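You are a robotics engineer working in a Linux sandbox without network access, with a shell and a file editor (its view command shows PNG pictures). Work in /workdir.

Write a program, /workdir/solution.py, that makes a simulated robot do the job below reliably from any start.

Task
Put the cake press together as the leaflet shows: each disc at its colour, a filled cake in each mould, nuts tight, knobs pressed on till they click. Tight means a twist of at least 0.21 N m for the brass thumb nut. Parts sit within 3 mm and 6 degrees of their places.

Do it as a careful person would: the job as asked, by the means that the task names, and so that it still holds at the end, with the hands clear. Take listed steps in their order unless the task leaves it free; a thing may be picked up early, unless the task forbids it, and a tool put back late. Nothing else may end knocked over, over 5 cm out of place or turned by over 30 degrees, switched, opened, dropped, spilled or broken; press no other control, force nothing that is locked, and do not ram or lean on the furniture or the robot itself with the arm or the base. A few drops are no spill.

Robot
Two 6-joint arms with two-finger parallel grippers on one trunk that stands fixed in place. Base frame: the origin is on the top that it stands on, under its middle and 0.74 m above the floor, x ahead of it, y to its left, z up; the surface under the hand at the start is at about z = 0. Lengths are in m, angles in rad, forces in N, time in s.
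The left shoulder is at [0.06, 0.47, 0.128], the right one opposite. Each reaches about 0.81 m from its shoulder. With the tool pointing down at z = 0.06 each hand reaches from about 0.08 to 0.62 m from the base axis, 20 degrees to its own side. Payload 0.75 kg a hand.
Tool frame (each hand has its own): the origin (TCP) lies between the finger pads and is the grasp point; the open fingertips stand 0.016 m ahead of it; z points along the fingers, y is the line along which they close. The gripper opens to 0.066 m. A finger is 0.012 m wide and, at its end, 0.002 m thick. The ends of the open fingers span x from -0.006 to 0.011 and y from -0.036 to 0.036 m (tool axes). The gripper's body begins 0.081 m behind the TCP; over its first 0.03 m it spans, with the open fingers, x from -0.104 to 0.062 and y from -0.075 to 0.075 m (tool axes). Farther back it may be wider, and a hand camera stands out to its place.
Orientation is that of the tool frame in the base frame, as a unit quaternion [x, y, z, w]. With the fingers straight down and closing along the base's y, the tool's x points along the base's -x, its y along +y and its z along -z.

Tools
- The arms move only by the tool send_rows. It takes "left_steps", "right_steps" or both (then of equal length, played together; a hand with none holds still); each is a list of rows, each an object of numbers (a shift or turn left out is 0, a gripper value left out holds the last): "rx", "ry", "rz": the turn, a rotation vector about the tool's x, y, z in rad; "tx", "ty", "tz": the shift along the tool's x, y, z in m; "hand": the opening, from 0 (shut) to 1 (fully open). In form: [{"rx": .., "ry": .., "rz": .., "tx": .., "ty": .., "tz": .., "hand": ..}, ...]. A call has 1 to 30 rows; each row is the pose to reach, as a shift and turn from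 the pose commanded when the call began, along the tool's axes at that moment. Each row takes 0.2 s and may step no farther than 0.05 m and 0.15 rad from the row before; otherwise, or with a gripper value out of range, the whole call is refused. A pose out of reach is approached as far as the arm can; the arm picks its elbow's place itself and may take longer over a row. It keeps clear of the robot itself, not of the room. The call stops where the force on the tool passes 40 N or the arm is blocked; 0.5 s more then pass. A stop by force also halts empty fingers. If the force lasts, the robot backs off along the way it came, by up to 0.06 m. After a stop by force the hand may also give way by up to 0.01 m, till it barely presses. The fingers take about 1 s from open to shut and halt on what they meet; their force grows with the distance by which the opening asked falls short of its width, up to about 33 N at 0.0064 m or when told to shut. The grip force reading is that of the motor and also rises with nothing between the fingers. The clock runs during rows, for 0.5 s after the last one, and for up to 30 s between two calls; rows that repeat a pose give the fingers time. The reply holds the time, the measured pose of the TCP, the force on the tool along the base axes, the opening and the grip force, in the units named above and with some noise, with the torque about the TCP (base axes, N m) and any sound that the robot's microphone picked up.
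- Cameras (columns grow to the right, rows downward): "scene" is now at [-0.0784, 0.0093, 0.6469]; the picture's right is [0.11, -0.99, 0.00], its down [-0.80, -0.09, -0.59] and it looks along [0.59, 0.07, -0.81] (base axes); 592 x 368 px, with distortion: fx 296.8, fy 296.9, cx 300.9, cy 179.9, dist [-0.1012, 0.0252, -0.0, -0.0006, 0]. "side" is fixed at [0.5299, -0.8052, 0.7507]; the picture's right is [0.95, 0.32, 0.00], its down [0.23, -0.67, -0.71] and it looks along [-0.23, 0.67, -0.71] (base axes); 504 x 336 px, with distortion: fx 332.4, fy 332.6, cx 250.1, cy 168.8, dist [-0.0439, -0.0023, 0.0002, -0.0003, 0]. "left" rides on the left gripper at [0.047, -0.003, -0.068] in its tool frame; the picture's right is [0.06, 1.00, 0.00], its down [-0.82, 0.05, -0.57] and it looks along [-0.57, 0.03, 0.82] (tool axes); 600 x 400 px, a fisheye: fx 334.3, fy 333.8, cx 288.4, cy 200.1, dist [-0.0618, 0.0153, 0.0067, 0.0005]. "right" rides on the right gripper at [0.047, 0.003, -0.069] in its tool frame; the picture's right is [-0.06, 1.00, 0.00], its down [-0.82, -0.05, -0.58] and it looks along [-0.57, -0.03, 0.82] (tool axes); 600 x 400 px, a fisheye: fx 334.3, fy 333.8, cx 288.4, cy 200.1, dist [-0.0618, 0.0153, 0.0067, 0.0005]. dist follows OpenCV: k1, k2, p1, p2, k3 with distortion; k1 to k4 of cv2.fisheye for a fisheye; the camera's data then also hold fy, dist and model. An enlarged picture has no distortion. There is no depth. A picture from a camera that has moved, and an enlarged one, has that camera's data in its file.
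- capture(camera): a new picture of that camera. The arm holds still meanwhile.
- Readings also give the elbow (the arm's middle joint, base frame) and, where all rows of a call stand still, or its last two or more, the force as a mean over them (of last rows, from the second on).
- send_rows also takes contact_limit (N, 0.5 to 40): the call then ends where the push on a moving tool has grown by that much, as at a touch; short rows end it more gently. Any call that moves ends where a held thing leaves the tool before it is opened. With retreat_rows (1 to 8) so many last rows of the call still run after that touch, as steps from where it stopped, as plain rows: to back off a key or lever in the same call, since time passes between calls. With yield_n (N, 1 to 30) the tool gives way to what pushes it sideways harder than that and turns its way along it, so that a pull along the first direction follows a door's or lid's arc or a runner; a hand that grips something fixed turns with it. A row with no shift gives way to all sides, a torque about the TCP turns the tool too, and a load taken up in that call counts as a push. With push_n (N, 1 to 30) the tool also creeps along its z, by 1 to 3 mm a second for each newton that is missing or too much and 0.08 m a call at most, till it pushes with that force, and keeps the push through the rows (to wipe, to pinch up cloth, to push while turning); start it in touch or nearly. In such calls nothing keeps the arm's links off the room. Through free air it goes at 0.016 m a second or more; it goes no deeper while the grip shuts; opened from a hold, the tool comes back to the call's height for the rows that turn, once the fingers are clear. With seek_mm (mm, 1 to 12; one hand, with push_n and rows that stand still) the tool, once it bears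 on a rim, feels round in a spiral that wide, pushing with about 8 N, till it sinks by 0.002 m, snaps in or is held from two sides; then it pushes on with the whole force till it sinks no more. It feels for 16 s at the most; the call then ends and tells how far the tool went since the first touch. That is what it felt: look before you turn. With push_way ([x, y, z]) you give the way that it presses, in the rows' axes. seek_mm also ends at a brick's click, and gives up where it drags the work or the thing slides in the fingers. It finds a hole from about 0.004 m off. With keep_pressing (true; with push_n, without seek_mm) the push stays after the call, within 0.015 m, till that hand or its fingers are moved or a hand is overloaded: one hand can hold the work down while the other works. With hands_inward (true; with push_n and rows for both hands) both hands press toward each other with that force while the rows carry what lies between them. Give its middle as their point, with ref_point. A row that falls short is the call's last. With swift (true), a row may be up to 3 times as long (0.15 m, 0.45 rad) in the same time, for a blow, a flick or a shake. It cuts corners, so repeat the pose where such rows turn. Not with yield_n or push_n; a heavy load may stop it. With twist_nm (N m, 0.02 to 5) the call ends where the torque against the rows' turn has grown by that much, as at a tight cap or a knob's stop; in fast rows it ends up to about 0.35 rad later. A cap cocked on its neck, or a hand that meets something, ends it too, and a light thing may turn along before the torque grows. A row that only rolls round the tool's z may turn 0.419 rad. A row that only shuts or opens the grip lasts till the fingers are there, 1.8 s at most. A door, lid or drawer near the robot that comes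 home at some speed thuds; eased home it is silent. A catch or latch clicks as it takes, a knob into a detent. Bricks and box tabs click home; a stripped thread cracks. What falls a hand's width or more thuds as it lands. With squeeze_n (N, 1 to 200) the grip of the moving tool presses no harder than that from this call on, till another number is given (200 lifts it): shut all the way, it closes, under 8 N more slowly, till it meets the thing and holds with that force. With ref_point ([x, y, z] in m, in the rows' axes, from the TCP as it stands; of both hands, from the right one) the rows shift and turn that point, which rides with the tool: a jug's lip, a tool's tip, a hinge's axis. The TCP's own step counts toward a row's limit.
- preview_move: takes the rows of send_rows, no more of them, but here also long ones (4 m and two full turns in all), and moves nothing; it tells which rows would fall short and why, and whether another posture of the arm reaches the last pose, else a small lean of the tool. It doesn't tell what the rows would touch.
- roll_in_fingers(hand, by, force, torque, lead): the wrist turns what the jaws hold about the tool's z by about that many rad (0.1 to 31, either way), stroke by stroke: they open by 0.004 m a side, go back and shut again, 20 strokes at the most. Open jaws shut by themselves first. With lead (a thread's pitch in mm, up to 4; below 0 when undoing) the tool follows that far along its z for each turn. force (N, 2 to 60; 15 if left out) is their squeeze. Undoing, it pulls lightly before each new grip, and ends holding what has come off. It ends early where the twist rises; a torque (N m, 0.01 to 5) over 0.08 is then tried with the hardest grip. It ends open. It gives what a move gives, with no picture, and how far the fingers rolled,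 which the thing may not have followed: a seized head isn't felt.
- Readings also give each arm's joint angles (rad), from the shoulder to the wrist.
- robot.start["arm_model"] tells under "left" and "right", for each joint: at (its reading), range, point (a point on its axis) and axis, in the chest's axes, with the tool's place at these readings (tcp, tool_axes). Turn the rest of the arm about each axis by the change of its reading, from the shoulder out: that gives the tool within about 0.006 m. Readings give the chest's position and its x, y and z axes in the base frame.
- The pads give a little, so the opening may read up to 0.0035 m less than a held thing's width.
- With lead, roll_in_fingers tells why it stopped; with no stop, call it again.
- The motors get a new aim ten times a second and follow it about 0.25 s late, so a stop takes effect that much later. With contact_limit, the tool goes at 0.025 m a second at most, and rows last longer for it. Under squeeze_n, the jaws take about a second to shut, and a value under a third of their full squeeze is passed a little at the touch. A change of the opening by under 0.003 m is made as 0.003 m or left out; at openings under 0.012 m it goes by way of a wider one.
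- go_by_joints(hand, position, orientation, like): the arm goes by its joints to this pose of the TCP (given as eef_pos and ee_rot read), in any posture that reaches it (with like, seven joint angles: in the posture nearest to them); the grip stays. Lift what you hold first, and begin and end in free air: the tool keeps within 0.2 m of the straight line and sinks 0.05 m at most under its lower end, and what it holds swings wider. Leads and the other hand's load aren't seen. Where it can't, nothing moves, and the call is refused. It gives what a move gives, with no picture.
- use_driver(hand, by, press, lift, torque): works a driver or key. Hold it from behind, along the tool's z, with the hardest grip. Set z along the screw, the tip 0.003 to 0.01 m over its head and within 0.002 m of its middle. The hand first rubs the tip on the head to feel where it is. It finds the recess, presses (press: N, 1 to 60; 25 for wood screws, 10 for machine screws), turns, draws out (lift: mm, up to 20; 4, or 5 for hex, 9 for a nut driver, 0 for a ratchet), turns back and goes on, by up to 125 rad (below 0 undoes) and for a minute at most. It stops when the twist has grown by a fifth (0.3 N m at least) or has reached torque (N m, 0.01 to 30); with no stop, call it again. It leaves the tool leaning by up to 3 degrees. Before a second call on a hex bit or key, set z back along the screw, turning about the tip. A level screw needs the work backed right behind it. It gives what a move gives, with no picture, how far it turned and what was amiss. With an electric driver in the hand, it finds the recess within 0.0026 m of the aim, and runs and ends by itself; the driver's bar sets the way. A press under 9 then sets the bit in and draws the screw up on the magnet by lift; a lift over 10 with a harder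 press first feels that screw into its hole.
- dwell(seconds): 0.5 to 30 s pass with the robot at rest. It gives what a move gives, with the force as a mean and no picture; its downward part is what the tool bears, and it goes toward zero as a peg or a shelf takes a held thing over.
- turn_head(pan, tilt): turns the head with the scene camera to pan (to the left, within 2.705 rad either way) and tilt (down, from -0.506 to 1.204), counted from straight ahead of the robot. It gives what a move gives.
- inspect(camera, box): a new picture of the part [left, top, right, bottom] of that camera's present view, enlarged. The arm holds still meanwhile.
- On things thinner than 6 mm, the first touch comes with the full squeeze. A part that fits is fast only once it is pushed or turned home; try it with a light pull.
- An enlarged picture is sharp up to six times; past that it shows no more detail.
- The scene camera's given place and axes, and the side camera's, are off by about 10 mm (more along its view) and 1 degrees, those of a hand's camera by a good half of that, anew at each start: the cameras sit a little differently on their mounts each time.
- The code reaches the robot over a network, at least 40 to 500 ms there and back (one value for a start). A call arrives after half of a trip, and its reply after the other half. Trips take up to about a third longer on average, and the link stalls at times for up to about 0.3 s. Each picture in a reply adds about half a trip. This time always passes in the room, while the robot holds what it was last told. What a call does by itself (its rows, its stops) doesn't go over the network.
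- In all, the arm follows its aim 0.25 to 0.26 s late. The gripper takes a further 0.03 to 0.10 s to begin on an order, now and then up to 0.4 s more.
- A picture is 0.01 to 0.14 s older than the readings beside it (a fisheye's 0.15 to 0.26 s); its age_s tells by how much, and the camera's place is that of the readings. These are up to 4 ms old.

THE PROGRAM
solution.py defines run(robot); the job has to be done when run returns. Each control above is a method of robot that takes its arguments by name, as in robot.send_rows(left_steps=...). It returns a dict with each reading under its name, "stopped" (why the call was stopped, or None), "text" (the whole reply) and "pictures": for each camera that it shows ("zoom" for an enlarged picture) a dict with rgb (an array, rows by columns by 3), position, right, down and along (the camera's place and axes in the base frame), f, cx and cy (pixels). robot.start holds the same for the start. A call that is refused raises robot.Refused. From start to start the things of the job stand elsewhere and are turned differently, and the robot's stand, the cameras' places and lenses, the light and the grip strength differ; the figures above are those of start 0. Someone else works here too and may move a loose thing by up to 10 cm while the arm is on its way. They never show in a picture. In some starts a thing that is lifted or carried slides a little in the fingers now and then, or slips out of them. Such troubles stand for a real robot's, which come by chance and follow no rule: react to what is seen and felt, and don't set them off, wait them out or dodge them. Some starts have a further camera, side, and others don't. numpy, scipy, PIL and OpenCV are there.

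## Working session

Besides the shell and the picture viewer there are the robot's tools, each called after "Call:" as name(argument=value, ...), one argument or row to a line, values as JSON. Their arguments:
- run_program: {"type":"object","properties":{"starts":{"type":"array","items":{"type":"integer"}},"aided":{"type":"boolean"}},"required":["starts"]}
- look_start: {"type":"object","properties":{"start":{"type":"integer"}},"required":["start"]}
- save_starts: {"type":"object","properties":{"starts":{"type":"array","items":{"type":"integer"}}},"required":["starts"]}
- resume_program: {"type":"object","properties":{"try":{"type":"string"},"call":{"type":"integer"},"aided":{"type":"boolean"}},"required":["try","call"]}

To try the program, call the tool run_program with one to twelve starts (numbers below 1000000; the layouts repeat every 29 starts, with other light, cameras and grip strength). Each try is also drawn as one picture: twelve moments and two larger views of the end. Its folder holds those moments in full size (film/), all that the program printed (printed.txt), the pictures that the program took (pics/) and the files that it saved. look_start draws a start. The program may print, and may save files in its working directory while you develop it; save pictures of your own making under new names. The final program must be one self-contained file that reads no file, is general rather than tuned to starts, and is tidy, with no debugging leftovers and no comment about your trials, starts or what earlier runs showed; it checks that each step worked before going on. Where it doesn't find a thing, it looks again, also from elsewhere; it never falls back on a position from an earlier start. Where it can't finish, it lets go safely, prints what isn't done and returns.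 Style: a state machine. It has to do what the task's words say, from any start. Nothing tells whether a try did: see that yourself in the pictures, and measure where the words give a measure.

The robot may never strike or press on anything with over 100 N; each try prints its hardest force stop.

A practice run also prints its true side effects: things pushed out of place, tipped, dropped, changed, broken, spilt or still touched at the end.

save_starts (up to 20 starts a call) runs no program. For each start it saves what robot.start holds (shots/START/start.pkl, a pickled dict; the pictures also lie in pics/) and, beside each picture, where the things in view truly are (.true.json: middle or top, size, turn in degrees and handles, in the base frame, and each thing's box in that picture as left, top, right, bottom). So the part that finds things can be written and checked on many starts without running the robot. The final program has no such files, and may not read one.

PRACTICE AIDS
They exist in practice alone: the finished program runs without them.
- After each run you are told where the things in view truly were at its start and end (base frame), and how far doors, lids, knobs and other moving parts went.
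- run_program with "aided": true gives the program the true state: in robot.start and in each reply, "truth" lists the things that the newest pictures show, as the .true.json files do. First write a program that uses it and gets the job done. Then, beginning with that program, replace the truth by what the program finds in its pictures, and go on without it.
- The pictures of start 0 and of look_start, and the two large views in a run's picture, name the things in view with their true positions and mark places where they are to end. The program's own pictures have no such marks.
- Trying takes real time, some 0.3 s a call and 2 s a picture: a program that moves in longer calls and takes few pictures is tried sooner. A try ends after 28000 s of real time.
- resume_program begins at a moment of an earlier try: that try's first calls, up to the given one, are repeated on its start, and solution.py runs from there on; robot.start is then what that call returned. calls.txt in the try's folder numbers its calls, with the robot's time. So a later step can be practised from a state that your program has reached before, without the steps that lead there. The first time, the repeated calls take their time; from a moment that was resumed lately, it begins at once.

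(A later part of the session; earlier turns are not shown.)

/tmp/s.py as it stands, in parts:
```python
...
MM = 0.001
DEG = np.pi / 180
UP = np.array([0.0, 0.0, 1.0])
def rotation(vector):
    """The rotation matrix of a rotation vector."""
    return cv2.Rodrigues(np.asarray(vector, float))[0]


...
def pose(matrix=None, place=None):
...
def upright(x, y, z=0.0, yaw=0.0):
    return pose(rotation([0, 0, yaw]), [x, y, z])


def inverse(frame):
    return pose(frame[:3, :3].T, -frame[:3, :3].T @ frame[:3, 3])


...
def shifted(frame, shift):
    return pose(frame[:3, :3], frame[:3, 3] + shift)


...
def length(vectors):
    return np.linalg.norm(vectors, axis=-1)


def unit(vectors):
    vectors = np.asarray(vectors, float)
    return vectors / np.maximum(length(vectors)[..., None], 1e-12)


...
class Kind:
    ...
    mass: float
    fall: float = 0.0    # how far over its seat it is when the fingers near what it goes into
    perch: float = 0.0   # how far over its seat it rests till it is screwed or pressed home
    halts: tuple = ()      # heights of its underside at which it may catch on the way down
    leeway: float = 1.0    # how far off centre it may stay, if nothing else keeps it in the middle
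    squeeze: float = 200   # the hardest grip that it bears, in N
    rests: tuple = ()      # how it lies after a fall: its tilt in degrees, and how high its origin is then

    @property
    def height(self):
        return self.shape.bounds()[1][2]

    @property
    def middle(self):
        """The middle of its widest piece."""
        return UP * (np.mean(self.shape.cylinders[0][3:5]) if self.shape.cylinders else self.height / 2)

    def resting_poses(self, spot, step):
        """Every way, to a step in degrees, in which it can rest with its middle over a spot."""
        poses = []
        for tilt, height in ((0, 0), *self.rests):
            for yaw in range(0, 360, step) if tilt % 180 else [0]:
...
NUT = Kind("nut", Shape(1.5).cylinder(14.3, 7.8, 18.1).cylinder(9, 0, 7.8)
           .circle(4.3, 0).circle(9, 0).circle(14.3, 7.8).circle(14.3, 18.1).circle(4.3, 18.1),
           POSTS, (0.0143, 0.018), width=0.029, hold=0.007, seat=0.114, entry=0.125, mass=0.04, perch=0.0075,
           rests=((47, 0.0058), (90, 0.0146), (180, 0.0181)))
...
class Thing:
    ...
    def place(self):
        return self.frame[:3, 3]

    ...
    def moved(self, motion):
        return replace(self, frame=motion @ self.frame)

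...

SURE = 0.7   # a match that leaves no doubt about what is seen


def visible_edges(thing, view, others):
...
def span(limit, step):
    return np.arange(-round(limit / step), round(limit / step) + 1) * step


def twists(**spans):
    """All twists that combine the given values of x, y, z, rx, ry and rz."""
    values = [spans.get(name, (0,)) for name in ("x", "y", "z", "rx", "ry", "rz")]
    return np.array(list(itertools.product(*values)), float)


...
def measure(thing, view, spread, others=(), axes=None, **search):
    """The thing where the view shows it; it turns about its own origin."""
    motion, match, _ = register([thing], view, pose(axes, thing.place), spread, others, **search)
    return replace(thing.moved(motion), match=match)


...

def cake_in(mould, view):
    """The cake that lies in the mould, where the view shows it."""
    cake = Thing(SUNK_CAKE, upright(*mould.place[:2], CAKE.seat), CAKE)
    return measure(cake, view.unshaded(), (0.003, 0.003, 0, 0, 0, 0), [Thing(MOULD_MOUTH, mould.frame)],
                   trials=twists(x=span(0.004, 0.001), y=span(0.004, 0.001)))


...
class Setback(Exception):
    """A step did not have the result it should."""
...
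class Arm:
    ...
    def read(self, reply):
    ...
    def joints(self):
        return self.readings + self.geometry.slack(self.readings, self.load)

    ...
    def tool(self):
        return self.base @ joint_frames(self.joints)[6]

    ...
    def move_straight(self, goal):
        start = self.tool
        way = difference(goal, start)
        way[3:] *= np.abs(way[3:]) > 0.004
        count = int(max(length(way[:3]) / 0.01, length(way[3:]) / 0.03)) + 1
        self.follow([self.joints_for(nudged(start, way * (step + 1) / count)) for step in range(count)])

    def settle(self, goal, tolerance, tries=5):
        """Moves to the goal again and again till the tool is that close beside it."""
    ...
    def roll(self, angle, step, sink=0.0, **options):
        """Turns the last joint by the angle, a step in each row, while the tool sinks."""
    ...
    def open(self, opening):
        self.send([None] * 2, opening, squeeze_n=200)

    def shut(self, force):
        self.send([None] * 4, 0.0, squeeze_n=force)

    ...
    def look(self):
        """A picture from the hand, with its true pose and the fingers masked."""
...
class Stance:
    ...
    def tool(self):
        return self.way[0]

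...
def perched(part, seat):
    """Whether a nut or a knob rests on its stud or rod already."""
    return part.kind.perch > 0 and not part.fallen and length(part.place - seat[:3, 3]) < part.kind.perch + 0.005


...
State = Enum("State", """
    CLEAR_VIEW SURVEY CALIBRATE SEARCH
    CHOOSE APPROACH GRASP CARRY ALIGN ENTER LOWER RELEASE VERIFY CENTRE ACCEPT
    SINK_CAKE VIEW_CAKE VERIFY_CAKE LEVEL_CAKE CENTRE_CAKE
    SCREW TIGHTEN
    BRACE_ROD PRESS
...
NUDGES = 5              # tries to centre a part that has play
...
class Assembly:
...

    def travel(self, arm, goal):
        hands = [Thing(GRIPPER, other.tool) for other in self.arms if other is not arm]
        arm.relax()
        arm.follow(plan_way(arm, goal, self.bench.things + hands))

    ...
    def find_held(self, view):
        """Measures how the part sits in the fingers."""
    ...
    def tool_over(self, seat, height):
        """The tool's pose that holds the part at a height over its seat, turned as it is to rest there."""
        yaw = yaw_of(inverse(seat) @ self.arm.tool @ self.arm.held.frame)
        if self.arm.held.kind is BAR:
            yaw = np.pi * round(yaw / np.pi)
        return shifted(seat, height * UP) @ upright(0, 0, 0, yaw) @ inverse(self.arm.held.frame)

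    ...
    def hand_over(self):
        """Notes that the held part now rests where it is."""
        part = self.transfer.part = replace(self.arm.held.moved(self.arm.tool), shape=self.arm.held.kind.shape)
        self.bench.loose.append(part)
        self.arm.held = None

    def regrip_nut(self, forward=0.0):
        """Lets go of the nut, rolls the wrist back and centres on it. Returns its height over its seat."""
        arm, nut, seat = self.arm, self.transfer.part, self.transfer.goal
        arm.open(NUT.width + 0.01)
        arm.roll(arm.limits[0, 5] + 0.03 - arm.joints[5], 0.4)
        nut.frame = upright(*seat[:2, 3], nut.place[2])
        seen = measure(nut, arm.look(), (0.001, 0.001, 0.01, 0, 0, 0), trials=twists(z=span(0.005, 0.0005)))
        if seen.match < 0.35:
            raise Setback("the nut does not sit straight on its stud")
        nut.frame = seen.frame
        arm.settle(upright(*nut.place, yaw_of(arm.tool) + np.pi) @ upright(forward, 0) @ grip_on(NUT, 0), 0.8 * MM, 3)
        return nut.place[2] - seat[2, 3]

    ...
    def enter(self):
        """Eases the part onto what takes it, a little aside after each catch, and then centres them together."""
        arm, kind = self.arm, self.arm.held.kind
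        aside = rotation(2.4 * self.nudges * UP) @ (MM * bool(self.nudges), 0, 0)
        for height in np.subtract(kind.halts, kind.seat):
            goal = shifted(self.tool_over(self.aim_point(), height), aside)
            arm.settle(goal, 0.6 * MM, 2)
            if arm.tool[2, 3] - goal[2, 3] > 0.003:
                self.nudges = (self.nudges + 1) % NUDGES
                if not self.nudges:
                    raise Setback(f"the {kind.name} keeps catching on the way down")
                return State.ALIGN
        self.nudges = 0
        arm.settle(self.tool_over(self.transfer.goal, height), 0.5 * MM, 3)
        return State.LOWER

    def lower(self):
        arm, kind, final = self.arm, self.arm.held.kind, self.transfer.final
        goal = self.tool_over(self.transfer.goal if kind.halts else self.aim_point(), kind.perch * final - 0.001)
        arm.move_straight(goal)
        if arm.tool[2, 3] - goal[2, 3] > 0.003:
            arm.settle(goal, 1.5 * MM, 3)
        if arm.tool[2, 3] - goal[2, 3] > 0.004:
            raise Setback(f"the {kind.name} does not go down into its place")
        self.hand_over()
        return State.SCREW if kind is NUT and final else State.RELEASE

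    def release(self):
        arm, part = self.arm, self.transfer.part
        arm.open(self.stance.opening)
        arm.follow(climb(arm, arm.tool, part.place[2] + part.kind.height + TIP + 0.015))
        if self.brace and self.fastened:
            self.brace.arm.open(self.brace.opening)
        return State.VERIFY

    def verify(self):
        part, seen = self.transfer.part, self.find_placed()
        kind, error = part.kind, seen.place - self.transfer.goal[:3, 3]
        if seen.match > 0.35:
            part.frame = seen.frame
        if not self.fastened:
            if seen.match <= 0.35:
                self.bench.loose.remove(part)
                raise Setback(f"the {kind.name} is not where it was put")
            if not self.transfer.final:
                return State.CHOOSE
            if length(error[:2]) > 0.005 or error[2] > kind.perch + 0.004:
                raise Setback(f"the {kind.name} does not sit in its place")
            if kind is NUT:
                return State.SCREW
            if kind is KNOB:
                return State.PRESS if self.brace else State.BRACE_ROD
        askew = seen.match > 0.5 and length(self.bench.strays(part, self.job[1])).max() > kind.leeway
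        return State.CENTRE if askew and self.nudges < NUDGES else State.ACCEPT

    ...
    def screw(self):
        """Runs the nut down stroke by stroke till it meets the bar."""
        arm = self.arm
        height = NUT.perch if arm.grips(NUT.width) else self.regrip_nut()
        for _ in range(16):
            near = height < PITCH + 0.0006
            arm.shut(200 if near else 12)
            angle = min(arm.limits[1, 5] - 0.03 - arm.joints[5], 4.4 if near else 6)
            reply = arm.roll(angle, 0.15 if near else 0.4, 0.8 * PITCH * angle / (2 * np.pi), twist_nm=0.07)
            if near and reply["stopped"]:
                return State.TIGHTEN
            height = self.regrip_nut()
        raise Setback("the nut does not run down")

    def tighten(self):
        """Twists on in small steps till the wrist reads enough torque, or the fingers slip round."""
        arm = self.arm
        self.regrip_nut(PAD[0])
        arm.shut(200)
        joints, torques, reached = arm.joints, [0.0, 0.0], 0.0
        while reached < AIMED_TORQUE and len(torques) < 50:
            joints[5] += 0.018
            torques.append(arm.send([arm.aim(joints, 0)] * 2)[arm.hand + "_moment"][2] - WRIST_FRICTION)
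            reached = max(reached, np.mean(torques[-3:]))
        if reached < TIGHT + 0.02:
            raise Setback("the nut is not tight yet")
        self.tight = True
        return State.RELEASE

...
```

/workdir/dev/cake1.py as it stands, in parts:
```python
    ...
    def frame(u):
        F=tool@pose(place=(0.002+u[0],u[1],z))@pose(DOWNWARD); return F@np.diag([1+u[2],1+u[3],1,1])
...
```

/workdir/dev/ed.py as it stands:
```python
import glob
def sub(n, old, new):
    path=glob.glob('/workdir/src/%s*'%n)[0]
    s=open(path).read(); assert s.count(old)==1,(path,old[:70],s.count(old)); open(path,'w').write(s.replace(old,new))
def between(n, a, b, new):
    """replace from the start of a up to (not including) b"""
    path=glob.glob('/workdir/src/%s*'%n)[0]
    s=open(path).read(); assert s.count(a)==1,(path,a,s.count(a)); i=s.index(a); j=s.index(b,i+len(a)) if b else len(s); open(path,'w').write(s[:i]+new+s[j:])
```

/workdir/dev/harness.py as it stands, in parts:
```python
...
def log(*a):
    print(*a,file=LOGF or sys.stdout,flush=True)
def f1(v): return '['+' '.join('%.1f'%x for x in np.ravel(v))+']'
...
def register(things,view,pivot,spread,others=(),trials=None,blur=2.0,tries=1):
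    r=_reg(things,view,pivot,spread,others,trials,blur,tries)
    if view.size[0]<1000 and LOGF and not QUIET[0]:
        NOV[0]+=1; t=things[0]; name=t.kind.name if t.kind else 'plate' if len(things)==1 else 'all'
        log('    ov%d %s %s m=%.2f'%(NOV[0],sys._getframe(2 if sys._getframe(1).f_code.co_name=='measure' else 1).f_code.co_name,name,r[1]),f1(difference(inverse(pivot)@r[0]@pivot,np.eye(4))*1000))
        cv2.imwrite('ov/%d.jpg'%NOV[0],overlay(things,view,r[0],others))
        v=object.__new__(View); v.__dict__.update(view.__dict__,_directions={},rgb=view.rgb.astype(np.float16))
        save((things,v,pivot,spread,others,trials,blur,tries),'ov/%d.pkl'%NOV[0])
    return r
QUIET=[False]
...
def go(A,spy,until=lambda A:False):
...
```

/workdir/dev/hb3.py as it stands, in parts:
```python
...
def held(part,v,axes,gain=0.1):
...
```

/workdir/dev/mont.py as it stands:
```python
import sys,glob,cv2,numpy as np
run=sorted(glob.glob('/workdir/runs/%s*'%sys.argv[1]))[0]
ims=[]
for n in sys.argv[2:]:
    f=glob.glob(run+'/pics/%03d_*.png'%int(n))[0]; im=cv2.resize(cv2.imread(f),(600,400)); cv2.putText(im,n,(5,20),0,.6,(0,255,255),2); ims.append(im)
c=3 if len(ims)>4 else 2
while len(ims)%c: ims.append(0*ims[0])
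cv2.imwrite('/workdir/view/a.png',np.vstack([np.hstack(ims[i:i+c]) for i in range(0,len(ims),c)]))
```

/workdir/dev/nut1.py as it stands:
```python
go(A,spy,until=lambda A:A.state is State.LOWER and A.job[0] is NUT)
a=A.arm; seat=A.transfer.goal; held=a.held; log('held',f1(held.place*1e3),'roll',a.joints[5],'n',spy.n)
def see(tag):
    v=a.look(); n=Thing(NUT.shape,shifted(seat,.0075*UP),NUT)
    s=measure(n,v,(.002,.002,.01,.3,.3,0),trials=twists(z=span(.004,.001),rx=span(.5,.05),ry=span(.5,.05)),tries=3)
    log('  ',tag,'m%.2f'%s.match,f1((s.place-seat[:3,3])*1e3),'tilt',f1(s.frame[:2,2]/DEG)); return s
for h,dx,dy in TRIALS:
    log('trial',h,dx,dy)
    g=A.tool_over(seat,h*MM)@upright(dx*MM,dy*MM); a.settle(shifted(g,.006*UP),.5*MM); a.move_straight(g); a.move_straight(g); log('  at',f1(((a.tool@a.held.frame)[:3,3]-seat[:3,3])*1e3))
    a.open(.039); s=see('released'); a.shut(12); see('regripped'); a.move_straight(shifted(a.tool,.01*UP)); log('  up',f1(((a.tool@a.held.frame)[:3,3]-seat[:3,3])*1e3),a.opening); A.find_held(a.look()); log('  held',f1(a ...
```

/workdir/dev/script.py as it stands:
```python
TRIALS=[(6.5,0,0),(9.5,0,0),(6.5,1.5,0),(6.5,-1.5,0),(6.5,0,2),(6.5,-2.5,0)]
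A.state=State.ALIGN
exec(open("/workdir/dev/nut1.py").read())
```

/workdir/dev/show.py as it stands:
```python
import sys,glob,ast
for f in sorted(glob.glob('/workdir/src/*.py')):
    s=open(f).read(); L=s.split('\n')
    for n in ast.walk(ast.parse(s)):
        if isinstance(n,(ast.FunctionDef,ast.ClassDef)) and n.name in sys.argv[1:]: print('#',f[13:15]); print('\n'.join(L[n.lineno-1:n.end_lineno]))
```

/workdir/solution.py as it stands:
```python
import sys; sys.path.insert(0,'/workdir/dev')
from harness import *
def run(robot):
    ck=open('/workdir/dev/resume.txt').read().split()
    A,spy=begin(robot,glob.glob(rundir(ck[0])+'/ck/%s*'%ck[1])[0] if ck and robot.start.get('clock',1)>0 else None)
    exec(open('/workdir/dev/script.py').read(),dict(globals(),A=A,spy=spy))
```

Call:
resume_program(
  try="037_start25",
  call=501,
  aided=true,
)

```text
start 25: the program crashed; ended at 993 s after 22 calls; force stops 0; side effects: press plunger is still touched; picture: runs/053_start25/film.png
truly, at the start (base frame, m): red pattern disc middle [0.375, 0.375, 0.007], turned -65.0 degrees; tall ring mould middle [0.285, 0.484, 0.025], turned 4.0 degrees; filled cake middle [0.283, -0.291, 0.017], turned -92.0 degrees; plunger middle [0.06, 0.096, 0.057], turned 83.0 degrees; yellow pattern disc middle [0.549, 0.3, 0.007], turned 170.0 degrees; tall ring mould middle [0.376, 0.468, 0.025], turned 160.0 degrees; filled cake middle [0.358, -0.294, 0.017], turned -22.0 degrees; plunger middle [0.389, -0.119, 0.057], turned -163.0 degrees; green pattern disc middle [0.246, 0.313, 0.007], turned 93.0 degrees; tall ring mould middle [0.55, 0.451, 0.025], turned 136.0 degrees; filled cake middle [0.433, -0.297, 0.017], turned 48.0 degrees; plunger middle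 [0.398, -0.007, 0.057], turned 116.0 degrees; guide bar middle [0.21, 0.059, 0.006], turned -89.0 degrees; black knob middle [0.082, 0.289, 0.014], turned 88.0 degrees; black knob middle [0.006, 0.286, 0.014], turned -85.0 degrees; black knob middle [0.217, 0.42, 0.014], turned -161.0 degrees
truly, at the end (base frame, m): tall ring mould middle [0.3, -0.018, 0.041], turned -56.0 degrees; plunger middle [0.301, 0.147, 0.113], turned 119.0 degrees; tall ring mould middle [0.301, 0.147, 0.041], turned 101.0 degrees; filled cake middle [0.3, 0.065, 0.043], turned 12.0 degrees; plunger middle [0.301, -0.018, 0.113], turned -153.0 degrees; tall ring mould middle [0.299, 0.066, 0.041], turned 78.0 degrees; plunger middle [0.3, 0.066, 0.125], turned -84.0 degrees; guide bar middle [0.3, 0.065, 0.108], turned -90.0 degrees; black knob middle [0.082, 0.289, 0.014], turned 88.0 degrees; black knob middle [0.006, 0.286, 0.014], turned -85.0 degrees; black knob middle [0.217, 0.42, 0.014], turned -161.0 degrees; brass thumb nut middle [0.107, -0.068, 0.009], turned -116.0 degrees; brass thumb nut middle [0.123, -0.153, 0.009], turned 163.0 degrees; leaflet middle [0.57, 0.001, 0.133], turned -87.0 degrees; narrow steel tray middle [0.358, -0.294, 0.006], turned -92.0 degrees
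Traceback (most recent call last):
  File "/workdir/dev/harness.py", line 69, in go
    try: A.step()
         ~~~~~~^^
  File "/workdir/src/70_machine.py", line 50, in step
    self.state = getattr(self, self.state.name.lower())()
                 ~~~~~~~~~~~~~~~~~~~~~~~~~~~~~~~~~~~~~~^^
  File "/workdir/src/70_machine.py", line 344, in align
    return State.ENTER if final and kind.halts else State.LOWER
           ^^^^^^^^^^^
AttributeError: type object 'State' has no attribute 'ENTER'

Traceback (most recent call last):
  File "solution.py", line 6, in run
    exec(open('/workdir/dev/script.py').read(),dict(globals(),A=A,spy=spy))
    ~~~~^^^^^^^^^^^^^^^^^^^^^^^^^^^^^^^^^^^^^^^^^^^^^^^^^^^^^^^^^^^^^^^^^^^
  File "<string>", line 3, in <module>
  File "<string>", line 10, in <module>
  File "/workdir/src/70_machine.py", line 110, in find_held
    raise Setback(f"the {kind.name} has slipped out of the fingers")
lib.Setback: the bar has slipped out of the fingers
```

```bash
cd /workdir; grep -v " see nut" runs/053*/log.txt | cut -c1-150
```

```text
    ov1 part_in_fingers bar m=0.90 [-0.0 0.0 -0.0 -0.0 -0.0 0.6]
    ov2 part_in_fingers bar m=0.90 [-0.0 0.0 0.1 0.0 -0.7 0.6]
    ov3 part_in_fingers bar m=0.90 [-0.0 0.0 0.1 0.0 -0.7 0.6]
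    ov4 part_in_fingers bar m=0.91 [-0.0 0.0 0.0 0.0 -0.0 0.5]
    ov5 part_in_fingers bar m=0.90 [-0.0 0.0 0.1 0.0 -0.8 0.6]
    ov6 part_in_fingers bar m=0.90 [-0.0 0.0 0.1 0.0 -0.7 0.5]
Traceback (most recent call last):
  File "/workdir/dev/harness.py", line 69, in go
    try: A.step()
         ~~~~~~^^
  File "/workdir/src/70_machine.py", line 50, in step
    self.state = getattr(self, self.state.name.lower())()
                 ~~~~~~~~~~~~~~~~~~~~~~~~~~~~~~~~~~~~~~^^
  File "/workdir/src/70_machine.py", line 344, in align
    return State.ENTER if final and kind.halts else State.LOWER
           ^^^^^^^^^^^
AttributeError: type object 'State' has no attribute 'ENTER'

held [1.8 0.0 18.2] roll 0.5345827218432249 n 503
trial 6.5 0 0
  at [-0.2 0.2 5.0]
   released m0.15 [0.8 0.4 10.6] tilt [-7.8 6.2]
   regripped m0.18 [1.2 0.3 -0.4] tilt [25.1 16.8]
  up [0.4 0.2 15.2] 0.032
    ov9 part_in_fingers bar m=0.27 [0.9 -1.4 0.0 -0.0 -0.0 -0.5]
    ov10 part_in_fingers bar m=0.55 [-2.5 0.1 6.5 0.0 -2.4 -0.4]
    ov11 part_in_fingers bar m=0.66 [0.2 0.1 6.4 0.1 -0.3 -0.9]
  held [2.0 0.1 24.6]
trial 9.5 0 0
  at [-0.4 0.6 8.4]
   released m0.28 [0.6 1.7 5.0] tilt [5.6 26.7]
   regripped m0.22 [1.0 0.6 6.5] tilt [22.6 11.0]
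  up [0.2 -0.6 22.4] 0.0112
```

```bash
cd /workdir/dev; python - <<'E'
from ed import *
between('70','State = Enum(','HEAD_TILT','''State = Enum("State", """
    CLEAR_VIEW SURVEY CALIBRATE SEARCH
    CHOOSE APPROACH GRASP CARRY ALIGN ENTER LOWER RELEASE VERIFY CENTRE ACCEPT
    SINK_CAKE VIEW_CAKE VERIFY_CAKE LEVEL_CAKE CENTRE_CAKE
    SCREW TIGHTEN
    BRACE_ROD PRESS
    INSPECT RECOVER GIVE_UP DONE
""")

''')
E
cat >> build.py <<'E'
import re as _re, lib as _l
_src=''.join(open(f).read() for f in sorted(__import__('glob').glob('/workdir/src/*.py')))
for _n in set(_re.findall(r'State\.([A-Z_]+)',_src)):
    if _n not in _l.State.__members__: print('NO STATE',_n)
for _n in _l.State.__members__:
    if _n!='DONE' and not hasattr(_l.Assembly,_n.lower()): print('NO METHOD',_n)
E
python build.py /tmp/s.py
```

```text
2198 lines
```

Call:
resume_program(
  try="037_start25",
  call=501,
  aided=true,
)

```text
start 25: the program ran to its end; ended at 1100 s after 95 calls; force stops 0; side effects: press nut is still touched; picture: runs/054_start25/film.png
truly, at the start (base frame, m): red pattern disc middle [0.375, 0.375, 0.007], turned -65.0 degrees; tall ring mould middle [0.285, 0.484, 0.025], turned 4.0 degrees; filled cake middle [0.283, -0.291, 0.017], turned -92.0 degrees; plunger middle [0.06, 0.096, 0.057], turned 83.0 degrees; yellow pattern disc middle [0.549, 0.3, 0.007], turned 170.0 degrees; tall ring mould middle [0.376, 0.468, 0.025], turned 160.0 degrees; filled cake middle [0.358, -0.294, 0.017], turned -22.0 degrees; plunger middle [0.389, -0.119, 0.057], turned -163.0 degrees; green pattern disc middle [0.246, 0.313, 0.007], turned 93.0 degrees; tall ring mould middle [0.55, 0.451, 0.025], turned 136.0 degrees; filled cake middle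 [0.433, -0.297, 0.017], turned 48.0 degrees; plunger middle [0.398, -0.007, 0.057], turned 116.0 degrees; guide bar middle [0.21, 0.059, 0.006], turned -89.0 degrees; black knob middle [0.082, 0.289, 0.014], turned 88.0 degrees; black knob middle [0.006, 0.286, 0.014], turned -85.0 degrees; black knob middle [0.217, 0.42, 0.014], turned -161.0 degrees
truly, at the end (base frame, m): tall ring mould middle [0.3, -0.018, 0.041], turned -56.0 degrees; plunger middle [0.301, 0.147, 0.113], turned 119.0 degrees; tall ring mould middle [0.301, 0.147, 0.041], turned 101.0 degrees; plunger middle [0.301, -0.018, 0.113], turned -153.0 degrees; tall ring mould middle [0.299, 0.067, 0.041], turned 78.0 degrees; plunger middle [0.299, 0.066, 0.113], turned -84.0 degrees; guide bar middle [0.3, 0.065, 0.108], turned -90.0 degrees; black knob middle [0.082, 0.289, 0.014], turned 88.0 degrees; black knob middle [0.006, 0.286, 0.014], turned -85.0 degrees; black knob middle [0.217, 0.42, 0.014], turned -161.0 degrees; brass thumb nut middle [0.3, 0.203, 0.14], turned -63.0 degrees; brass thumb nut middle [0.123, -0.153, 0.009], turned 163.0 degrees; leaflet middle [0.57, 0.001, 0.133], turned -87.0 degrees; narrow steel tray middle [0.358, -0.294, 0.006], turned -92.0 degrees
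```

```bash
cd /workdir; grep -v -E " see nut|part_in_f|find_part" runs/054*/log.txt | cut -c1-150
```

```text
  ALIGN #501 t=0 cpu=0.3 w=31.7 part-goal [0.3 0.1 69.7]
  ENTER #503 t=975 cpu=0.1 w=31.7 part-goal [-0.4 0.2 40.9]
  LOWER #509 t=978 cpu=0.0 
  RELEASE #510 t=982 cpu=0.0 
    ov7 find_placed bar m=0.82 [0.3 0.4 0.5 0.4 1.2 -5.0]
  VERIFY #512 t=982 cpu=0.1 part-goal [0.3 0.4 0.5] tilt 0.1 TRUE [0.6 0.1 0.0] tilt 0
  ACCEPT #513 t=982 cpu=0.0 
CHOOSE #513 t=982 cpu=0.7 nut 0 left final from [106.3 -67.7 -0.0] lean 0 cost 0.0
    ov9 best_rest nut m=0.57 [-0.4 -0.4 -0.0 0.0 -0.0 0.0]
    ov10 best_rest nut m=0.26 [-0.3 0.4 -0.0 -0.0 0.0 67.2]
    ov11 best_rest nut m=0.31 [-0.1 -0.7 0.0 -0.0 -0.0 -68.2]
    ov12 best_rest nut m=0.32 [0.4 -0.5 -0.0 0.0 0.0 197.5]
    ov13 best_rest nut m=0.31 [-0.1 -0.3 -0.0 -0.0 -0.0 117.7]
    ov14 best_rest nut m=0.32 [-0.4 0.2 -0.0 -0.0 -0.0 277.0]
    ov15 best_rest nut m=0.38 [-0.4 -0.2 0.0 -0.0 -0.0 125.2]
    ov16 best_rest nut m=0.44 [0.1 0.0 -0.0 -0.0 -0.0 217.9]
    ov17 best_rest nut m=0.44 [-0.3 0.5 0.0 -0.0 0.0 92.6]
    ov18 best_rest nut m=0.45 [-0.1 0.0 -0.0 0.0 0.0 -18.5]
    ov19 best_rest nut m=0.36 [-0.5 -0.0 -0.0 -0.0 0.0 -191.9]
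    ov20 best_rest nut m=0.41 [-0.2 0.4 -0.0 -0.0 -0.0 -54.1]
    ov21 best_rest nut m=0.47 [-0.6 0.4 0.0 0.0 0.0 15.3]
    ov22 best_rest nut m=0.44 [-0.8 0.2 -0.0 -0.0 -0.0 -204.4]
    ov23 best_rest nut m=0.38 [-0.4 0.3 -0.0 -0.0 -0.0 -206.3]
    ov24 best_rest nut m=0.30 [-1.8 -0.4 -0.0 0.0 -0.0 -98.2]
    ov25 best_rest nut m=0.35 [-0.8 -0.6 -0.0 -0.0 0.0 -115.2]
    ov26 best_rest nut m=0.29 [-0.1 0.5 0.0 -0.0 0.0 -223.0]
    ov27 best_rest nut m=0.36 [-0.5 -0.4 0.0 -0.0 0.0 161.3]
    ov28 best_rest nut m=0.23 [-0.6 1.9 -0.0 -0.0 -0.0 67.1]
    ov29 best_rest nut m=0.28 [-0.0 0.6 -0.0 -0.0 0.0 6.5]
    ov30 best_rest nut m=0.25 [-0.9 0.3 0.0 0.0 0.0 52.3]
    ov31 best_rest nut m=0.25 [-0.6 0.9 -0.0 -0.0 -0.0 75.0]
    ov32 best_rest nut m=0.13 [-6.4 13.3 -0.0 -0.0 0.0 -73.4]
    ov33 best_rest nut m=0.19 [7.3 6.1 -0.0 -0.0 -0.0 128.0]
    ov34 best_rest nut m=0.20 [6.0 8.8 -0.0 -0.0 0.0 -113.9]
    ov35 best_rest nut m=0.25 [0.1 0.5 0.0 -0.0 0.0 32.0]
    ov36 best_rest nut m=0.23 [0.1 1.4 0.0 -0.0 0.0 -48.0]
    ov37 best_rest nut m=0.27 [-0.1 1.1 -0.0 -0.0 -0.0 -45.4]
    ov38 best_rest nut m=0.23 [-1.2 0.8 -0.0 0.0 0.0 -101.6]
    ov39 best_rest nut m=0.24 [-0.5 1.1 -0.0 -0.0 -0.0 -192.4]
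    ov40 best_rest nut m=0.11 [-10.2 -1.6 -0.0 0.0 0.0 270.1]
    ov41 best_rest nut m=0.10 [-9.3 -0.3 0.0 -0.0 -0.0 -13.5]
    ov42 best_rest nut m=0.16 [10.7 -7.7 0.0 0.0 0.0 44.7]
    ov43 best_rest nut m=0.23 [-0.5 0.6 -0.0 -0.0 0.0 68.3]
    ov44 best_rest nut m=0.26 [0.2 0.5 0.0 -0.0 0.0 58.7]
    ov45 best_rest nut m=0.21 [0.7 1.5 -0.0 -0.0 0.0 -112.3]
    ov46 best_rest nut m=0.27 [-2.1 -2.6 -0.0 -0.0 0.0 0.0]
    ov48 best_rest nut m=0.58 [-0.1 0.0 0.0 0.0 0.0 -0.0]
    ov49 best_rest nut m=0.29 [-0.2 -0.1 -0.0 0.0 -0.0 -202.6]
    ov50 best_rest nut m=0.24 [0.3 1.2 -0.0 -0.0 -0.0 -149.3]
    ov51 best_rest nut m=0.22 [0.5 0.1 0.0 -0.0 0.0 201.3]
    ov52 best_rest nut m=0.28 [0.2 0.5 0.0 -0.0 -0.0 201.3]
    ov53 best_rest nut m=0.30 [0.4 0.1 0.0 0.0 0.0 -0.8]
    ov54 best_rest nut m=0.31 [-0.2 0.6 -0.0 -0.0 -0.0 220.4]
    ov55 best_rest nut m=0.34 [0.3 0.6 -0.0 -0.0 0.0 191.5]
    ov56 best_rest nut m=0.44 [-0.1 0.9 -0.0 0.0 -0.0 100.6]
    ov57 best_rest nut m=0.35 [-0.0 0.5 -0.0 -0.0 -0.0 124.7]
    ov58 best_rest nut m=0.32 [0.1 -1.7 0.0 0.0 -0.0 59.1]
    ov59 best_rest nut m=0.33 [-0.2 0.6 -0.0 -0.0 -0.0 52.8]
    ov60 best_rest nut m=0.45 [-0.4 1.0 -0.0 0.0 0.0 10.5]
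    ov61 best_rest nut m=0.38 [-0.3 0.9 -0.0 -0.0 -0.0 -203.7]
    ov62 best_rest nut m=0.32 [-0.1 0.5 -0.0 -0.0 -0.0 -74.6]
    ov63 best_rest nut m=0.31 [-0.5 -0.2 -0.0 0.0 0.0 172.7]
    ov64 best_rest nut m=0.28 [-0.5 -0.2 -0.0 -0.0 0.0 -161.6]
    ov65 best_rest nut m=0.33 [0.2 1.3 0.0 -0.0 0.0 -181.9]
    ov66 best_rest nut m=0.23 [0.9 -1.7 0.0 -0.0 -0.0 -195.0]
    ov67 best_rest nut m=0.25 [0.4 -0.3 0.0 -0.0 0.0 51.7]
    ov68 best_rest nut m=0.22 [-0.5 -1.9 0.0 0.0 0.0 -79.3]
    ov69 best_rest nut m=0.29 [0.2 0.0 0.0 0.0 0.0 -249.5]
    ov70 best_rest nut m=0.20 [-1.6 -2.1 0.0 0.0 0.0 103.4]
    ov71 best_rest nut m=0.20 [-0.3 4.4 -0.0 0.0 0.0 -124.0]
    ov72 best_rest nut m=0.19 [1.1 1.2 -0.0 0.0 -0.0 214.3]
    ov73 best_rest nut m=0.18 [1.2 1.3 -0.0 -0.0 0.0 -127.5]
    ov74 best_rest nut m=0.21 [0.5 1.5 0.0 -0.0 0.0 79.7]
    ov75 best_rest nut m=0.16 [-0.3 2.2 0.0 0.0 -0.0 151.4]
    ov76 best_rest nut m=0.24 [0.9 2.6 0.0 0.0 0.0 32.7]
    ov77 best_rest nut m=0.18 [-0.4 1.9 0.0 0.0 0.0 -178.7]
    ov78 best_rest nut m=0.19 [-1.6 1.4 0.0 0.0 0.0 -36.5]
    ov79 best_rest nut m=0.12 [-10.4 -3.1 -0.0 0.0 -0.0 124.7]
    ov80 best_rest nut m=0.08 [-8.9 -0.2 0.0 -0.0 -0.0 17.2]
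    ov81 best_rest nut m=0.12 [1.9 -1.7 0.0 0.0 0.0 96.4]
    ov82 best_rest nut m=0.25 [-0.1 1.5 -0.0 -0.0 0.0 39.5]
    ov83 best_rest nut m=0.21 [-0.6 0.8 -0.0 -0.0 0.0 188.5]
    ov84 best_rest nut m=0.24 [-0.2 -0.0 0.0 -0.0 0.0 27.0]
    ov85 best_rest nut m=0.25 [0.2 -4.9 0.0 -0.0 0.0 0.0]
  APPROACH #513 t=994 cpu=3.7 
  GRASP #519 t=1002 cpu=0.0 w=29.0 part-goal [-193.6 -270.4 -100.1]
  CARRY #522 t=1010 cpu=0.4 w=29.0 part-goal [-0.1 -0.3 21.7]
  ALIGN #525 t=1023 cpu=0.3 w=29.0 part-goal [-0.2 -0.1 13.8]
held [-0.4 0.0 22.6] roll 0.03958272439309423 n 535
trial 6.5 0 0
  at [-0.1 0.1 6.8]
   released m0.62 [-0.2 0.3 7.5] tilt [0.6 -0.7]
   regripped m0.66 [-0.2 0.1 7.4] tilt [0.9 -0.5]
  up [-0.3 0.0 16.3] 0.029
  held [-1.0 -0.0 22.6]
trial 9.5 0 0
  at [-0.0 -0.3 9.4]
   released m0.64 [-0.2 -0.0 7.3] tilt [0.5 -0.8]
   regripped m0.68 [-0.2 -0.0 7.3] tilt [0.8 -0.5]
  up [-0.0 0.0 19.2] 0.029
  held [-1.7 -0.0 25.6]
trial 6.5 1.5 0
  at [-1.2 1.1 7.2]
   released m0.70 [0.2 -0.0 6.8] tilt [0.2 -0.8]
   regripped m0.72 [-0.3 -0.2 6.9] tilt [1.7 -0.0]
  up [-1.7 0.9 17.2] 0.0287
  held [-3.8 0.1 27.0]
trial 6.5 -1.5 0
  at [0.7 -0.8 6.5]
   released m0.69 [0.1 0.1 6.5] tilt [0.7 -1.8]
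   regripped m0.67 [-0.1 0.1 6.5] tilt [1.4 -1.6]
  up [0.4 -0.9 17.1] 0.0287
  held [-3.3 0.1 27.7]
trial 6.5 0 2
  at [2.0 0.8 8.2]
   released m0.58 [0.5 0.7 10.1] tilt [7.9 17.7]
   regripped m0.72 [-0.2 -0.3 7.0] tilt [1.6 -0.1]
  up [-0.4 0.1 18.2] 0.0287
  held [-4.1 0.2 29.7]
trial 6.5 -2.5 0
  at [1.2 -1.4 6.9]
   released m0.66 [0.1 0.2 7.0] tilt [0.7 -2.3]
   regripped m0.74 [-0.2 -0.3 6.8] tilt [1.8 -0.7]
  up [0.7 -0.7 18.3] 0.0287
  held [-3.1 0.1 30.7]
```

```bash
cd /workdir/dev
python - <<'E'
from ed import *
sub('35','''def cake_in(mould''','''def nut_on_stud(nut, seat, view):
    """The nut on the stud of that seat, where the view shows it: straight, unless it clearly hangs askew."""
    nut = replace(nut, frame=upright(*seat[:2, 3], nut.place[2]))
    straight = measure(nut, view, (0.001, 0.001, 0.01, 0, 0, 0), trials=twists(z=span(0.005, 0.0005)))
    askew = measure(nut, view, (0.002, 0.002, 0.01, 0.3, 0.3, 0),
                    trials=twists(z=span(0.004, 0.001), rx=span(0.5, 0.05), ry=span(0.5, 0.05)), tries=3)
    return askew if askew.tilt > COCKED and askew.match > straight.match + 0.1 else straight


def cake_in(mould''')
sub('35','''SURE = 0.7   # a match that leaves no doubt about what is seen
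''','''SURE = 0.7   # a match that leaves no doubt about what is seen
COCKED = 7 * DEG
''')
sub('25','''    @property
    def fallen(self):''','''    @property
    def tilt(self):
        return np.arccos(np.clip(self.frame[2, 2], -1, 1))

    @property
    def fallen(self):''')
between('70','''        nut.frame = upright(*seat[:2, 3], nut.place[2])''','''        nut.frame = seen.frame
        arm.settle(up''','''        seen = nut_on_stud(nut, seat, arm.look())
        if seen.match < 0.35:
            raise Setback("the nut is not seen on its stud")
''')
between('70','''        height = NUT.perch if arm.grips''','''            near = height''','''        for _ in range(16):
            height = self.regrip_nut()
            if self.transfer.part.tilt > COCKED:
                return State.STRAIGHTEN_NUT
''')
sub('70','''            height = self.regrip_nut()
        raise Setback("the nut does not run down")
''','''        raise Setback("the nut does not run down")

    def straighten_nut(self):
        """Pinches a nut that hangs askew on its stud from the side to which it leans."""
        arm = self.arm
        self.nudge("the nut stays askew on its stud")
        x, y, _ = arm.tool[:3, :3].T @ self.transfer.part.frame[:3, 2]
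        arm.roll((np.arctan2(y, x) + np.pi / 2) % np.pi, 0.4)
        arm.shut(12)
        return State.SCREW
''')
sub('70','SCREW TIGHTEN','SCREW STRAIGHTEN_NUT TIGHTEN')
sub('70','''    def travel(self, arm, goal):''','''    def nudge(self, complaint):
        """Counts one more small correction; too many of them are a setback."""
        self.nudges = (self.nudges + 1) % (NUDGES + 1)
        if not self.nudges:
            raise Setback(complaint)

    def travel(self, arm, goal):''')
sub('70','''                self.nudges = (self.nudges + 1) % NUDGES
                if not self.nudges:
                    raise Setback(f"the {kind.name} keeps catching on the way down")
''','''                self.nudge(f"the {kind.name} keeps catching on the way down")
''')
E
sed -i "s/if view.size\[0\]<1000 and LOGF and not QUIET\[0\]:/if view.size[0]<1000 and LOGF and not QUIET[0] and sys._getframe(1).f_code.co_name!='best_rest':/" harness.py
python show.py regrip_nut screw; cat > nut2.py <<'E'
import harness
harness.QUIET[0]=True
go(A,spy,until=lambda A:A.state is State.LOWER and A.job[0] is NUT)
a=A.arm; seat=A.transfer.goal; home=a.joints[5]
def nut(): n=A.transfer.part; t=[t for t in spy.last['truth'] if 'nut' in t['name'] and t['centre'][2]>.1]; return '%s tilt %.0f true %s'%(f1((n.place-seat[:3,3])*1e3),n.tilt/DEG,t and t[0]['tilt'])
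for h,dx,dy,tilt in TRIALS:
    g=A.tool_over(seat,h*MM)@upright(dx*MM,dy*MM); g=g@a.held.frame@pose(rotation(inverse(a.held.frame)[:3,:3]@unit([dy,-dx,0])*tilt*DEG))@inverse(a.held.frame)
    a.settle(shifted(g,.006*UP),.5*MM); a.move_straight(g); A.hand_over(); A.nudges=0
    A.regrip_nut(); log('trial',h,dx,dy,tilt,nut())
    while A.transfer.part.tilt>COCKED:
        A.straighten_nut(); A.regrip_nut(); log('   pinched',nut())
    a.roll(home-a.joints[5],.4); a.shut(200); p=A.transfer.part; A.bench.loose.remove(p); a.held=A.grasped=p.moved(inverse(a.tool)); a.held.frame[1,3]=0
    a.move_straight(shifted(a.tool,.01*UP)); A.find_held(a.look())
A.state=State.ALIGN; harness.QUIET[0]=False
go(A,spy,until=lambda A:A.state is State.CHOOSE)
E
printf 'TRIALS=[(7,0,2.2,0),(9.5,.5,0,18),(9.5,-.5,0,18),(9.5,.4,.4,18),(9.5,-.4,.4,22),(7,2.5,0,0)]\nexec(open("/workdir/dev/nut2.py").read())\n' > script.py; python build.py /tmp/s.py
```

```text
# 70
    def regrip_nut(self, forward=0.0):
        """Lets go of the nut, rolls the wrist back and centres on it. Returns its height over its seat."""
        arm, nut, seat = self.arm, self.transfer.part, self.transfer.goal
        arm.open(NUT.width + 0.01)
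        arm.roll(arm.limits[0, 5] + 0.03 - arm.joints[5], 0.4)
        seen = nut_on_stud(nut, seat, arm.look())
        if seen.match < 0.35:
            raise Setback("the nut is not seen on its stud")
        nut.frame = seen.frame
        arm.settle(upright(*nut.place, yaw_of(arm.tool) + np.pi) @ upright(forward, 0) @ grip_on(NUT, 0), 0.8 * MM, 3)
        return nut.place[2] - seat[2, 3]
# 70
    def screw(self):
        """Runs the nut down stroke by stroke till it meets the bar."""
        arm = self.arm
        for _ in range(16):
            height = self.regrip_nut()
            if self.transfer.part.tilt > COCKED:
                return State.STRAIGHTEN_NUT
            near = height < PITCH + 0.0006
            arm.shut(200 if near else 12)
            angle = min(arm.limits[1, 5] - 0.03 - arm.joints[5], 4.4 if near else 6)
            reply = arm.roll(angle, 0.15 if near else 0.4, 0.8 * PITCH * angle / (2 * np.pi), twist_nm=0.07)
            if near and reply["stopped"]:
                return State.TIGHTEN
        raise Setback("the nut does not run down")
2225 lines
```

Call:
resume_program(
  try="037_start25",
  call=501,
  aided=true,
)

```text
start 25: the program crashed; ended at 1031 s after 36 calls; force stops 0; side effects: press knob on the floor; press nut on the floor; picture: runs/055_start25/film.png
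truly, at the start (base frame, m): red pattern disc middle [0.375, 0.375, 0.007], turned -65.0 degrees; tall ring mould middle [0.285, 0.484, 0.025], turned 4.0 degrees; filled cake middle [0.283, -0.291, 0.017], turned -92.0 degrees; plunger middle [0.06, 0.096, 0.057], turned 83.0 degrees; yellow pattern disc middle [0.549, 0.3, 0.007], turned 170.0 degrees; tall ring mould middle [0.376, 0.468, 0.025], turned 160.0 degrees; filled cake middle [0.358, -0.294, 0.017], turned -22.0 degrees; plunger middle [0.389, -0.119, 0.057], turned -163.0 degrees; green pattern disc middle [0.246, 0.313, 0.007], turned 93.0 degrees; tall ring mould middle [0.55, 0.451, 0.025], turned 136.0 degrees; filled cake middle [0.433, -0.297, 0.017], turned 48.0 degrees; plunger middle [0.398, -0.007, 0.057], turned 116.0 degrees; guide bar middle [0.21, 0.059, 0.006], turned -89.0 degrees; black knob middle [0.082, 0.289, 0.014], turned 88.0 degrees; black knob middle [0.006, 0.286, 0.014], turned -85.0 degrees; black knob middle [0.217, 0.42, 0.014], turned -161.0 degrees
truly, at the end (base frame, m): tall ring mould middle [0.3, -0.018, 0.041], turned -56.0 degrees; plunger middle [0.301, 0.147, 0.113], turned 119.0 degrees; tall ring mould middle [0.301, 0.147, 0.041], turned 101.0 degrees; plunger middle [0.301, -0.018, 0.113], turned -153.0 degrees; tall ring mould middle [0.299, 0.067, 0.041], turned 78.0 degrees; plunger middle [0.299, 0.066, 0.113], turned -84.0 degrees; guide bar middle [0.3, 0.065, 0.108], turned -90.0 degrees; black knob middle [-0.005, 0.357, 0.014], turned -24.0 degrees; black knob middle [0.02, -1.716, -0.724], turned 82.0 degrees; black knob middle [0.217, 0.42, 0.014], turned -161.0 degrees; brass thumb nut middle [-0.451, 0.735, -0.728], turned -45.0 degrees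; brass thumb nut middle [0.123, -0.153, 0.009], turned 163.0 degrees; leaflet middle [0.57, 0.001, 0.133], turned -87.0 degrees; narrow steel tray middle [0.358, -0.294, 0.006], turned -92.0 degrees
Traceback (most recent call last):
  File "solution.py", line 6, in run
    exec(open('/workdir/dev/script.py').read(),dict(globals(),A=A,spy=spy))
    ~~~~^^^^^^^^^^^^^^^^^^^^^^^^^^^^^^^^^^^^^^^^^^^^^^^^^^^^^^^^^^^^^^^^^^^
  File "<string>", line 2, in <module>
  File "<string>", line 11, in <module>
  File "/workdir/src/70_machine.py", line 180, in regrip_nut
    raise Setback("the nut is not seen on its stud")
lib.Setback: the nut is not seen on its stud
```

```bash
cd /workdir; grep -v -E " see nut|part_in_f|find_part" runs/055*/log.txt | cut -c1-150
```

```text
  LOWER #501 t=968 cpu=0.0 
  RELEASE #502 t=972 cpu=0.0 
  VERIFY #504 t=972 cpu=0.1 part-goal [-0.1 -0.2 0.5] tilt 0.1 TRUE [0.6 0.1 0.0] tilt 0
  ACCEPT #505 t=972 cpu=0.0 
CHOOSE #505 t=972 cpu=0.6 nut 0 left final from [106.3 -67.7 -0.0] lean 0 cost 0.0
  APPROACH #505 t=984 cpu=2.5 
  GRASP #511 t=991 cpu=0.0 w=29.0 part-goal [-193.5 -270.4 -99.7]
  CARRY #514 t=999 cpu=0.3 w=29.0 part-goal [0.0 0.9 22.8]
  ALIGN #517 t=1001 cpu=0.2 w=29.0 part-goal [-0.4 0.1 13.3]
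trial 7 0 2.2 0 [2.0 -0.2 11.6] tilt 19 true 17
    #528 send_rows: heard: thud, thud, thud, thud
   pinched [0.2 0.7 1.6] tilt 32 true []
```

```bash
cd /workdir/dev; tail -20 ../runs/055_start25/calls.txt | tr '\n' ';'; ls ../runs/055_start25/pics | grep png | tail -3; python mont.py 055 $(ls ../runs/055_start25/pics | grep png | tail -3 | cut -d_ -f1)
```

```text
518 999.0 s capture;519 1001.1 s send_rows;520 1001.2 s capture;521 1002.9 s send_rows;522 1004.5 s send_rows;523 1006.2 s send_rows;524 1008.7 s send_rows;525 1008.9 s capture;526 1010.8 s send_rows;527 1012.9 s send_rows;528 1016.2 s send_rows;529 1017.9 s send_rows;530 1019.9 s send_rows;531 1020.1 s capture;532 1022.2 s send_rows;533 1023.7 s send_rows;534 1027.0 s send_rows;535 1028.9 s send_rows;536 1030.4 s send_rows;537 1030.6 s capture;581_left.png
588_left.png
594_left.png
```

View /workdir/view/a.png

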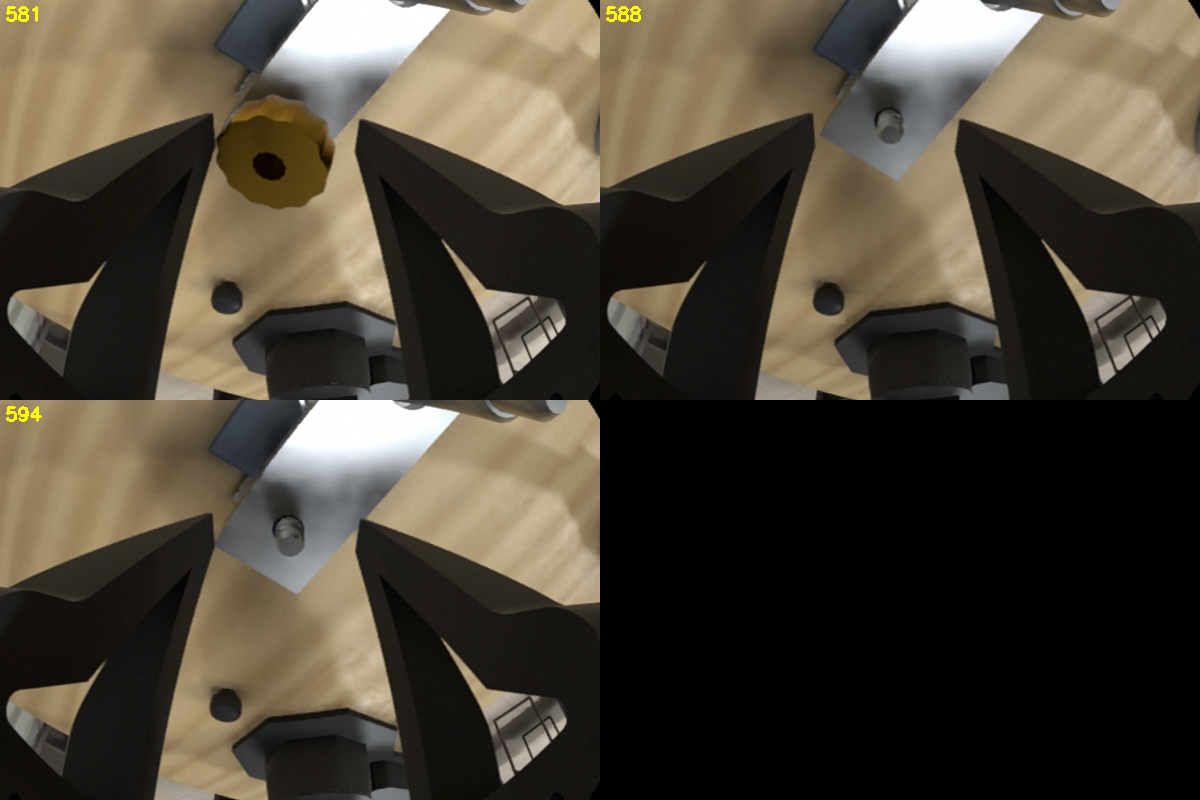

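```bash
cd /workdir/dev
python - <<'E'
from ed import *
between('70','''    def straighten_nut(self):''','''    def tighten''','')
sub('70','SCREW STRAIGHTEN_NUT TIGHTEN','SCREW TIGHTEN')
sub('70','''            if self.transfer.part.tilt > COCKED:
                return State.STRAIGHTEN_NUT
            near = height <''','''            near = height <''')
sub('70','''            height = self.regrip_nut()
            near = height <''','''            near = self.regrip_nut() <''')
sub('70','''        nut.frame = seen.frame
        arm.settle(up''','''        nut.frame = seen.frame
        if nut.tilt > COCKED:
            raise Setback("the nut hangs askew on its stud")
        arm.settle(up''')
sub('35','askew.match > straight.match + 0.1','askew.match > max(straight.match + 0.1, 0.45)')
sub('60','''    return part.kind.perch > 0 and not part.fallen and length(part.place - seat[:3, 3]) < part.kind.perch + 0.005''',
'''    return part.kind.perch > 0 and part.tilt < COCKED and length(part.place - seat[:3, 3]) < part.kind.perch + 0.005''')
sub('70','''            if length(error[:2]) > 0.005 or error[2] > kind.perch + 0.004:
                raise Setback(f"the {kind.name} does not sit in its place")
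            if kind is NUT:
                return State.SCREW
''','''            if kind is NUT:
                return State.SCREW
            if length(error[:2]) > 0.005 or error[2] > kind.perch + 0.004:
                raise Setback(f"the {kind.name} does not sit in its place")
''')
sub('70','''        return State.SCREW if kind is NUT and final else State.RELEASE''','''        return State.RELEASE''')
E
cat > nut2.py <<'E'
import harness
harness.QUIET[0]=True
at=lambda A:A.state is State.LOWER and A.job[0] is NUT and A.transfer.final
go(A,spy,until=at); harness.QUIET[0]=False
for h,dx,dy,tilt in TRIALS:
    a=A.arm; seat=A.transfer.goal
    g=A.tool_over(seat,h*MM)@upright(dx*MM,dy*MM); g=g@a.held.frame@pose(rotation(inverse(a.held.frame)[:3,:3]@unit([dy,-dx,0])*tilt*DEG))@inverse(a.held.frame)
    a.settle(shifted(g,.006*UP),.5*MM); a.move_straight(g); A.hand_over(); A.setbacks.clear(); A.failures.clear()
    A.release(); log('TRIAL',h,dx,dy,tilt,[(t['centre'],t['tilt']) for t in spy.last['truth'] if 'nut' in t['name'] and t['centre'][2]>.1]); A.state=State.VERIFY
    go(A,spy,until=lambda A:A.state is State.SCREW)
    try: A.regrip_nut(); log('straight'); A.transfer.part.frame=A.transfer.part.frame@pose(rotation([.125,0,0])); A.release(); A.state=State.CHOOSE
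    except Setback as e: log(e,A.transfer.part.tilt/DEG); A.state=State.CHOOSE
    go(A,spy,until=lambda A:at(A) or A.state is State.ACCEPT)
    if not at(A): break
go(A,spy,until=lambda A:A.state is State.CHOOSE)
E
printf 'TRIALS=[(7,0,2.2,0),(7,2.4,0,0),(7,-2.4,0,0),(7,0,-2.4,0),(7,1.8,1.8,0),(7,-1.8,-1.8,0)]\nexec(open("/workdir/dev/nut2.py").read())\n' > script.py; python build.py /tmp/s.py
```

```text
2215 lines
```

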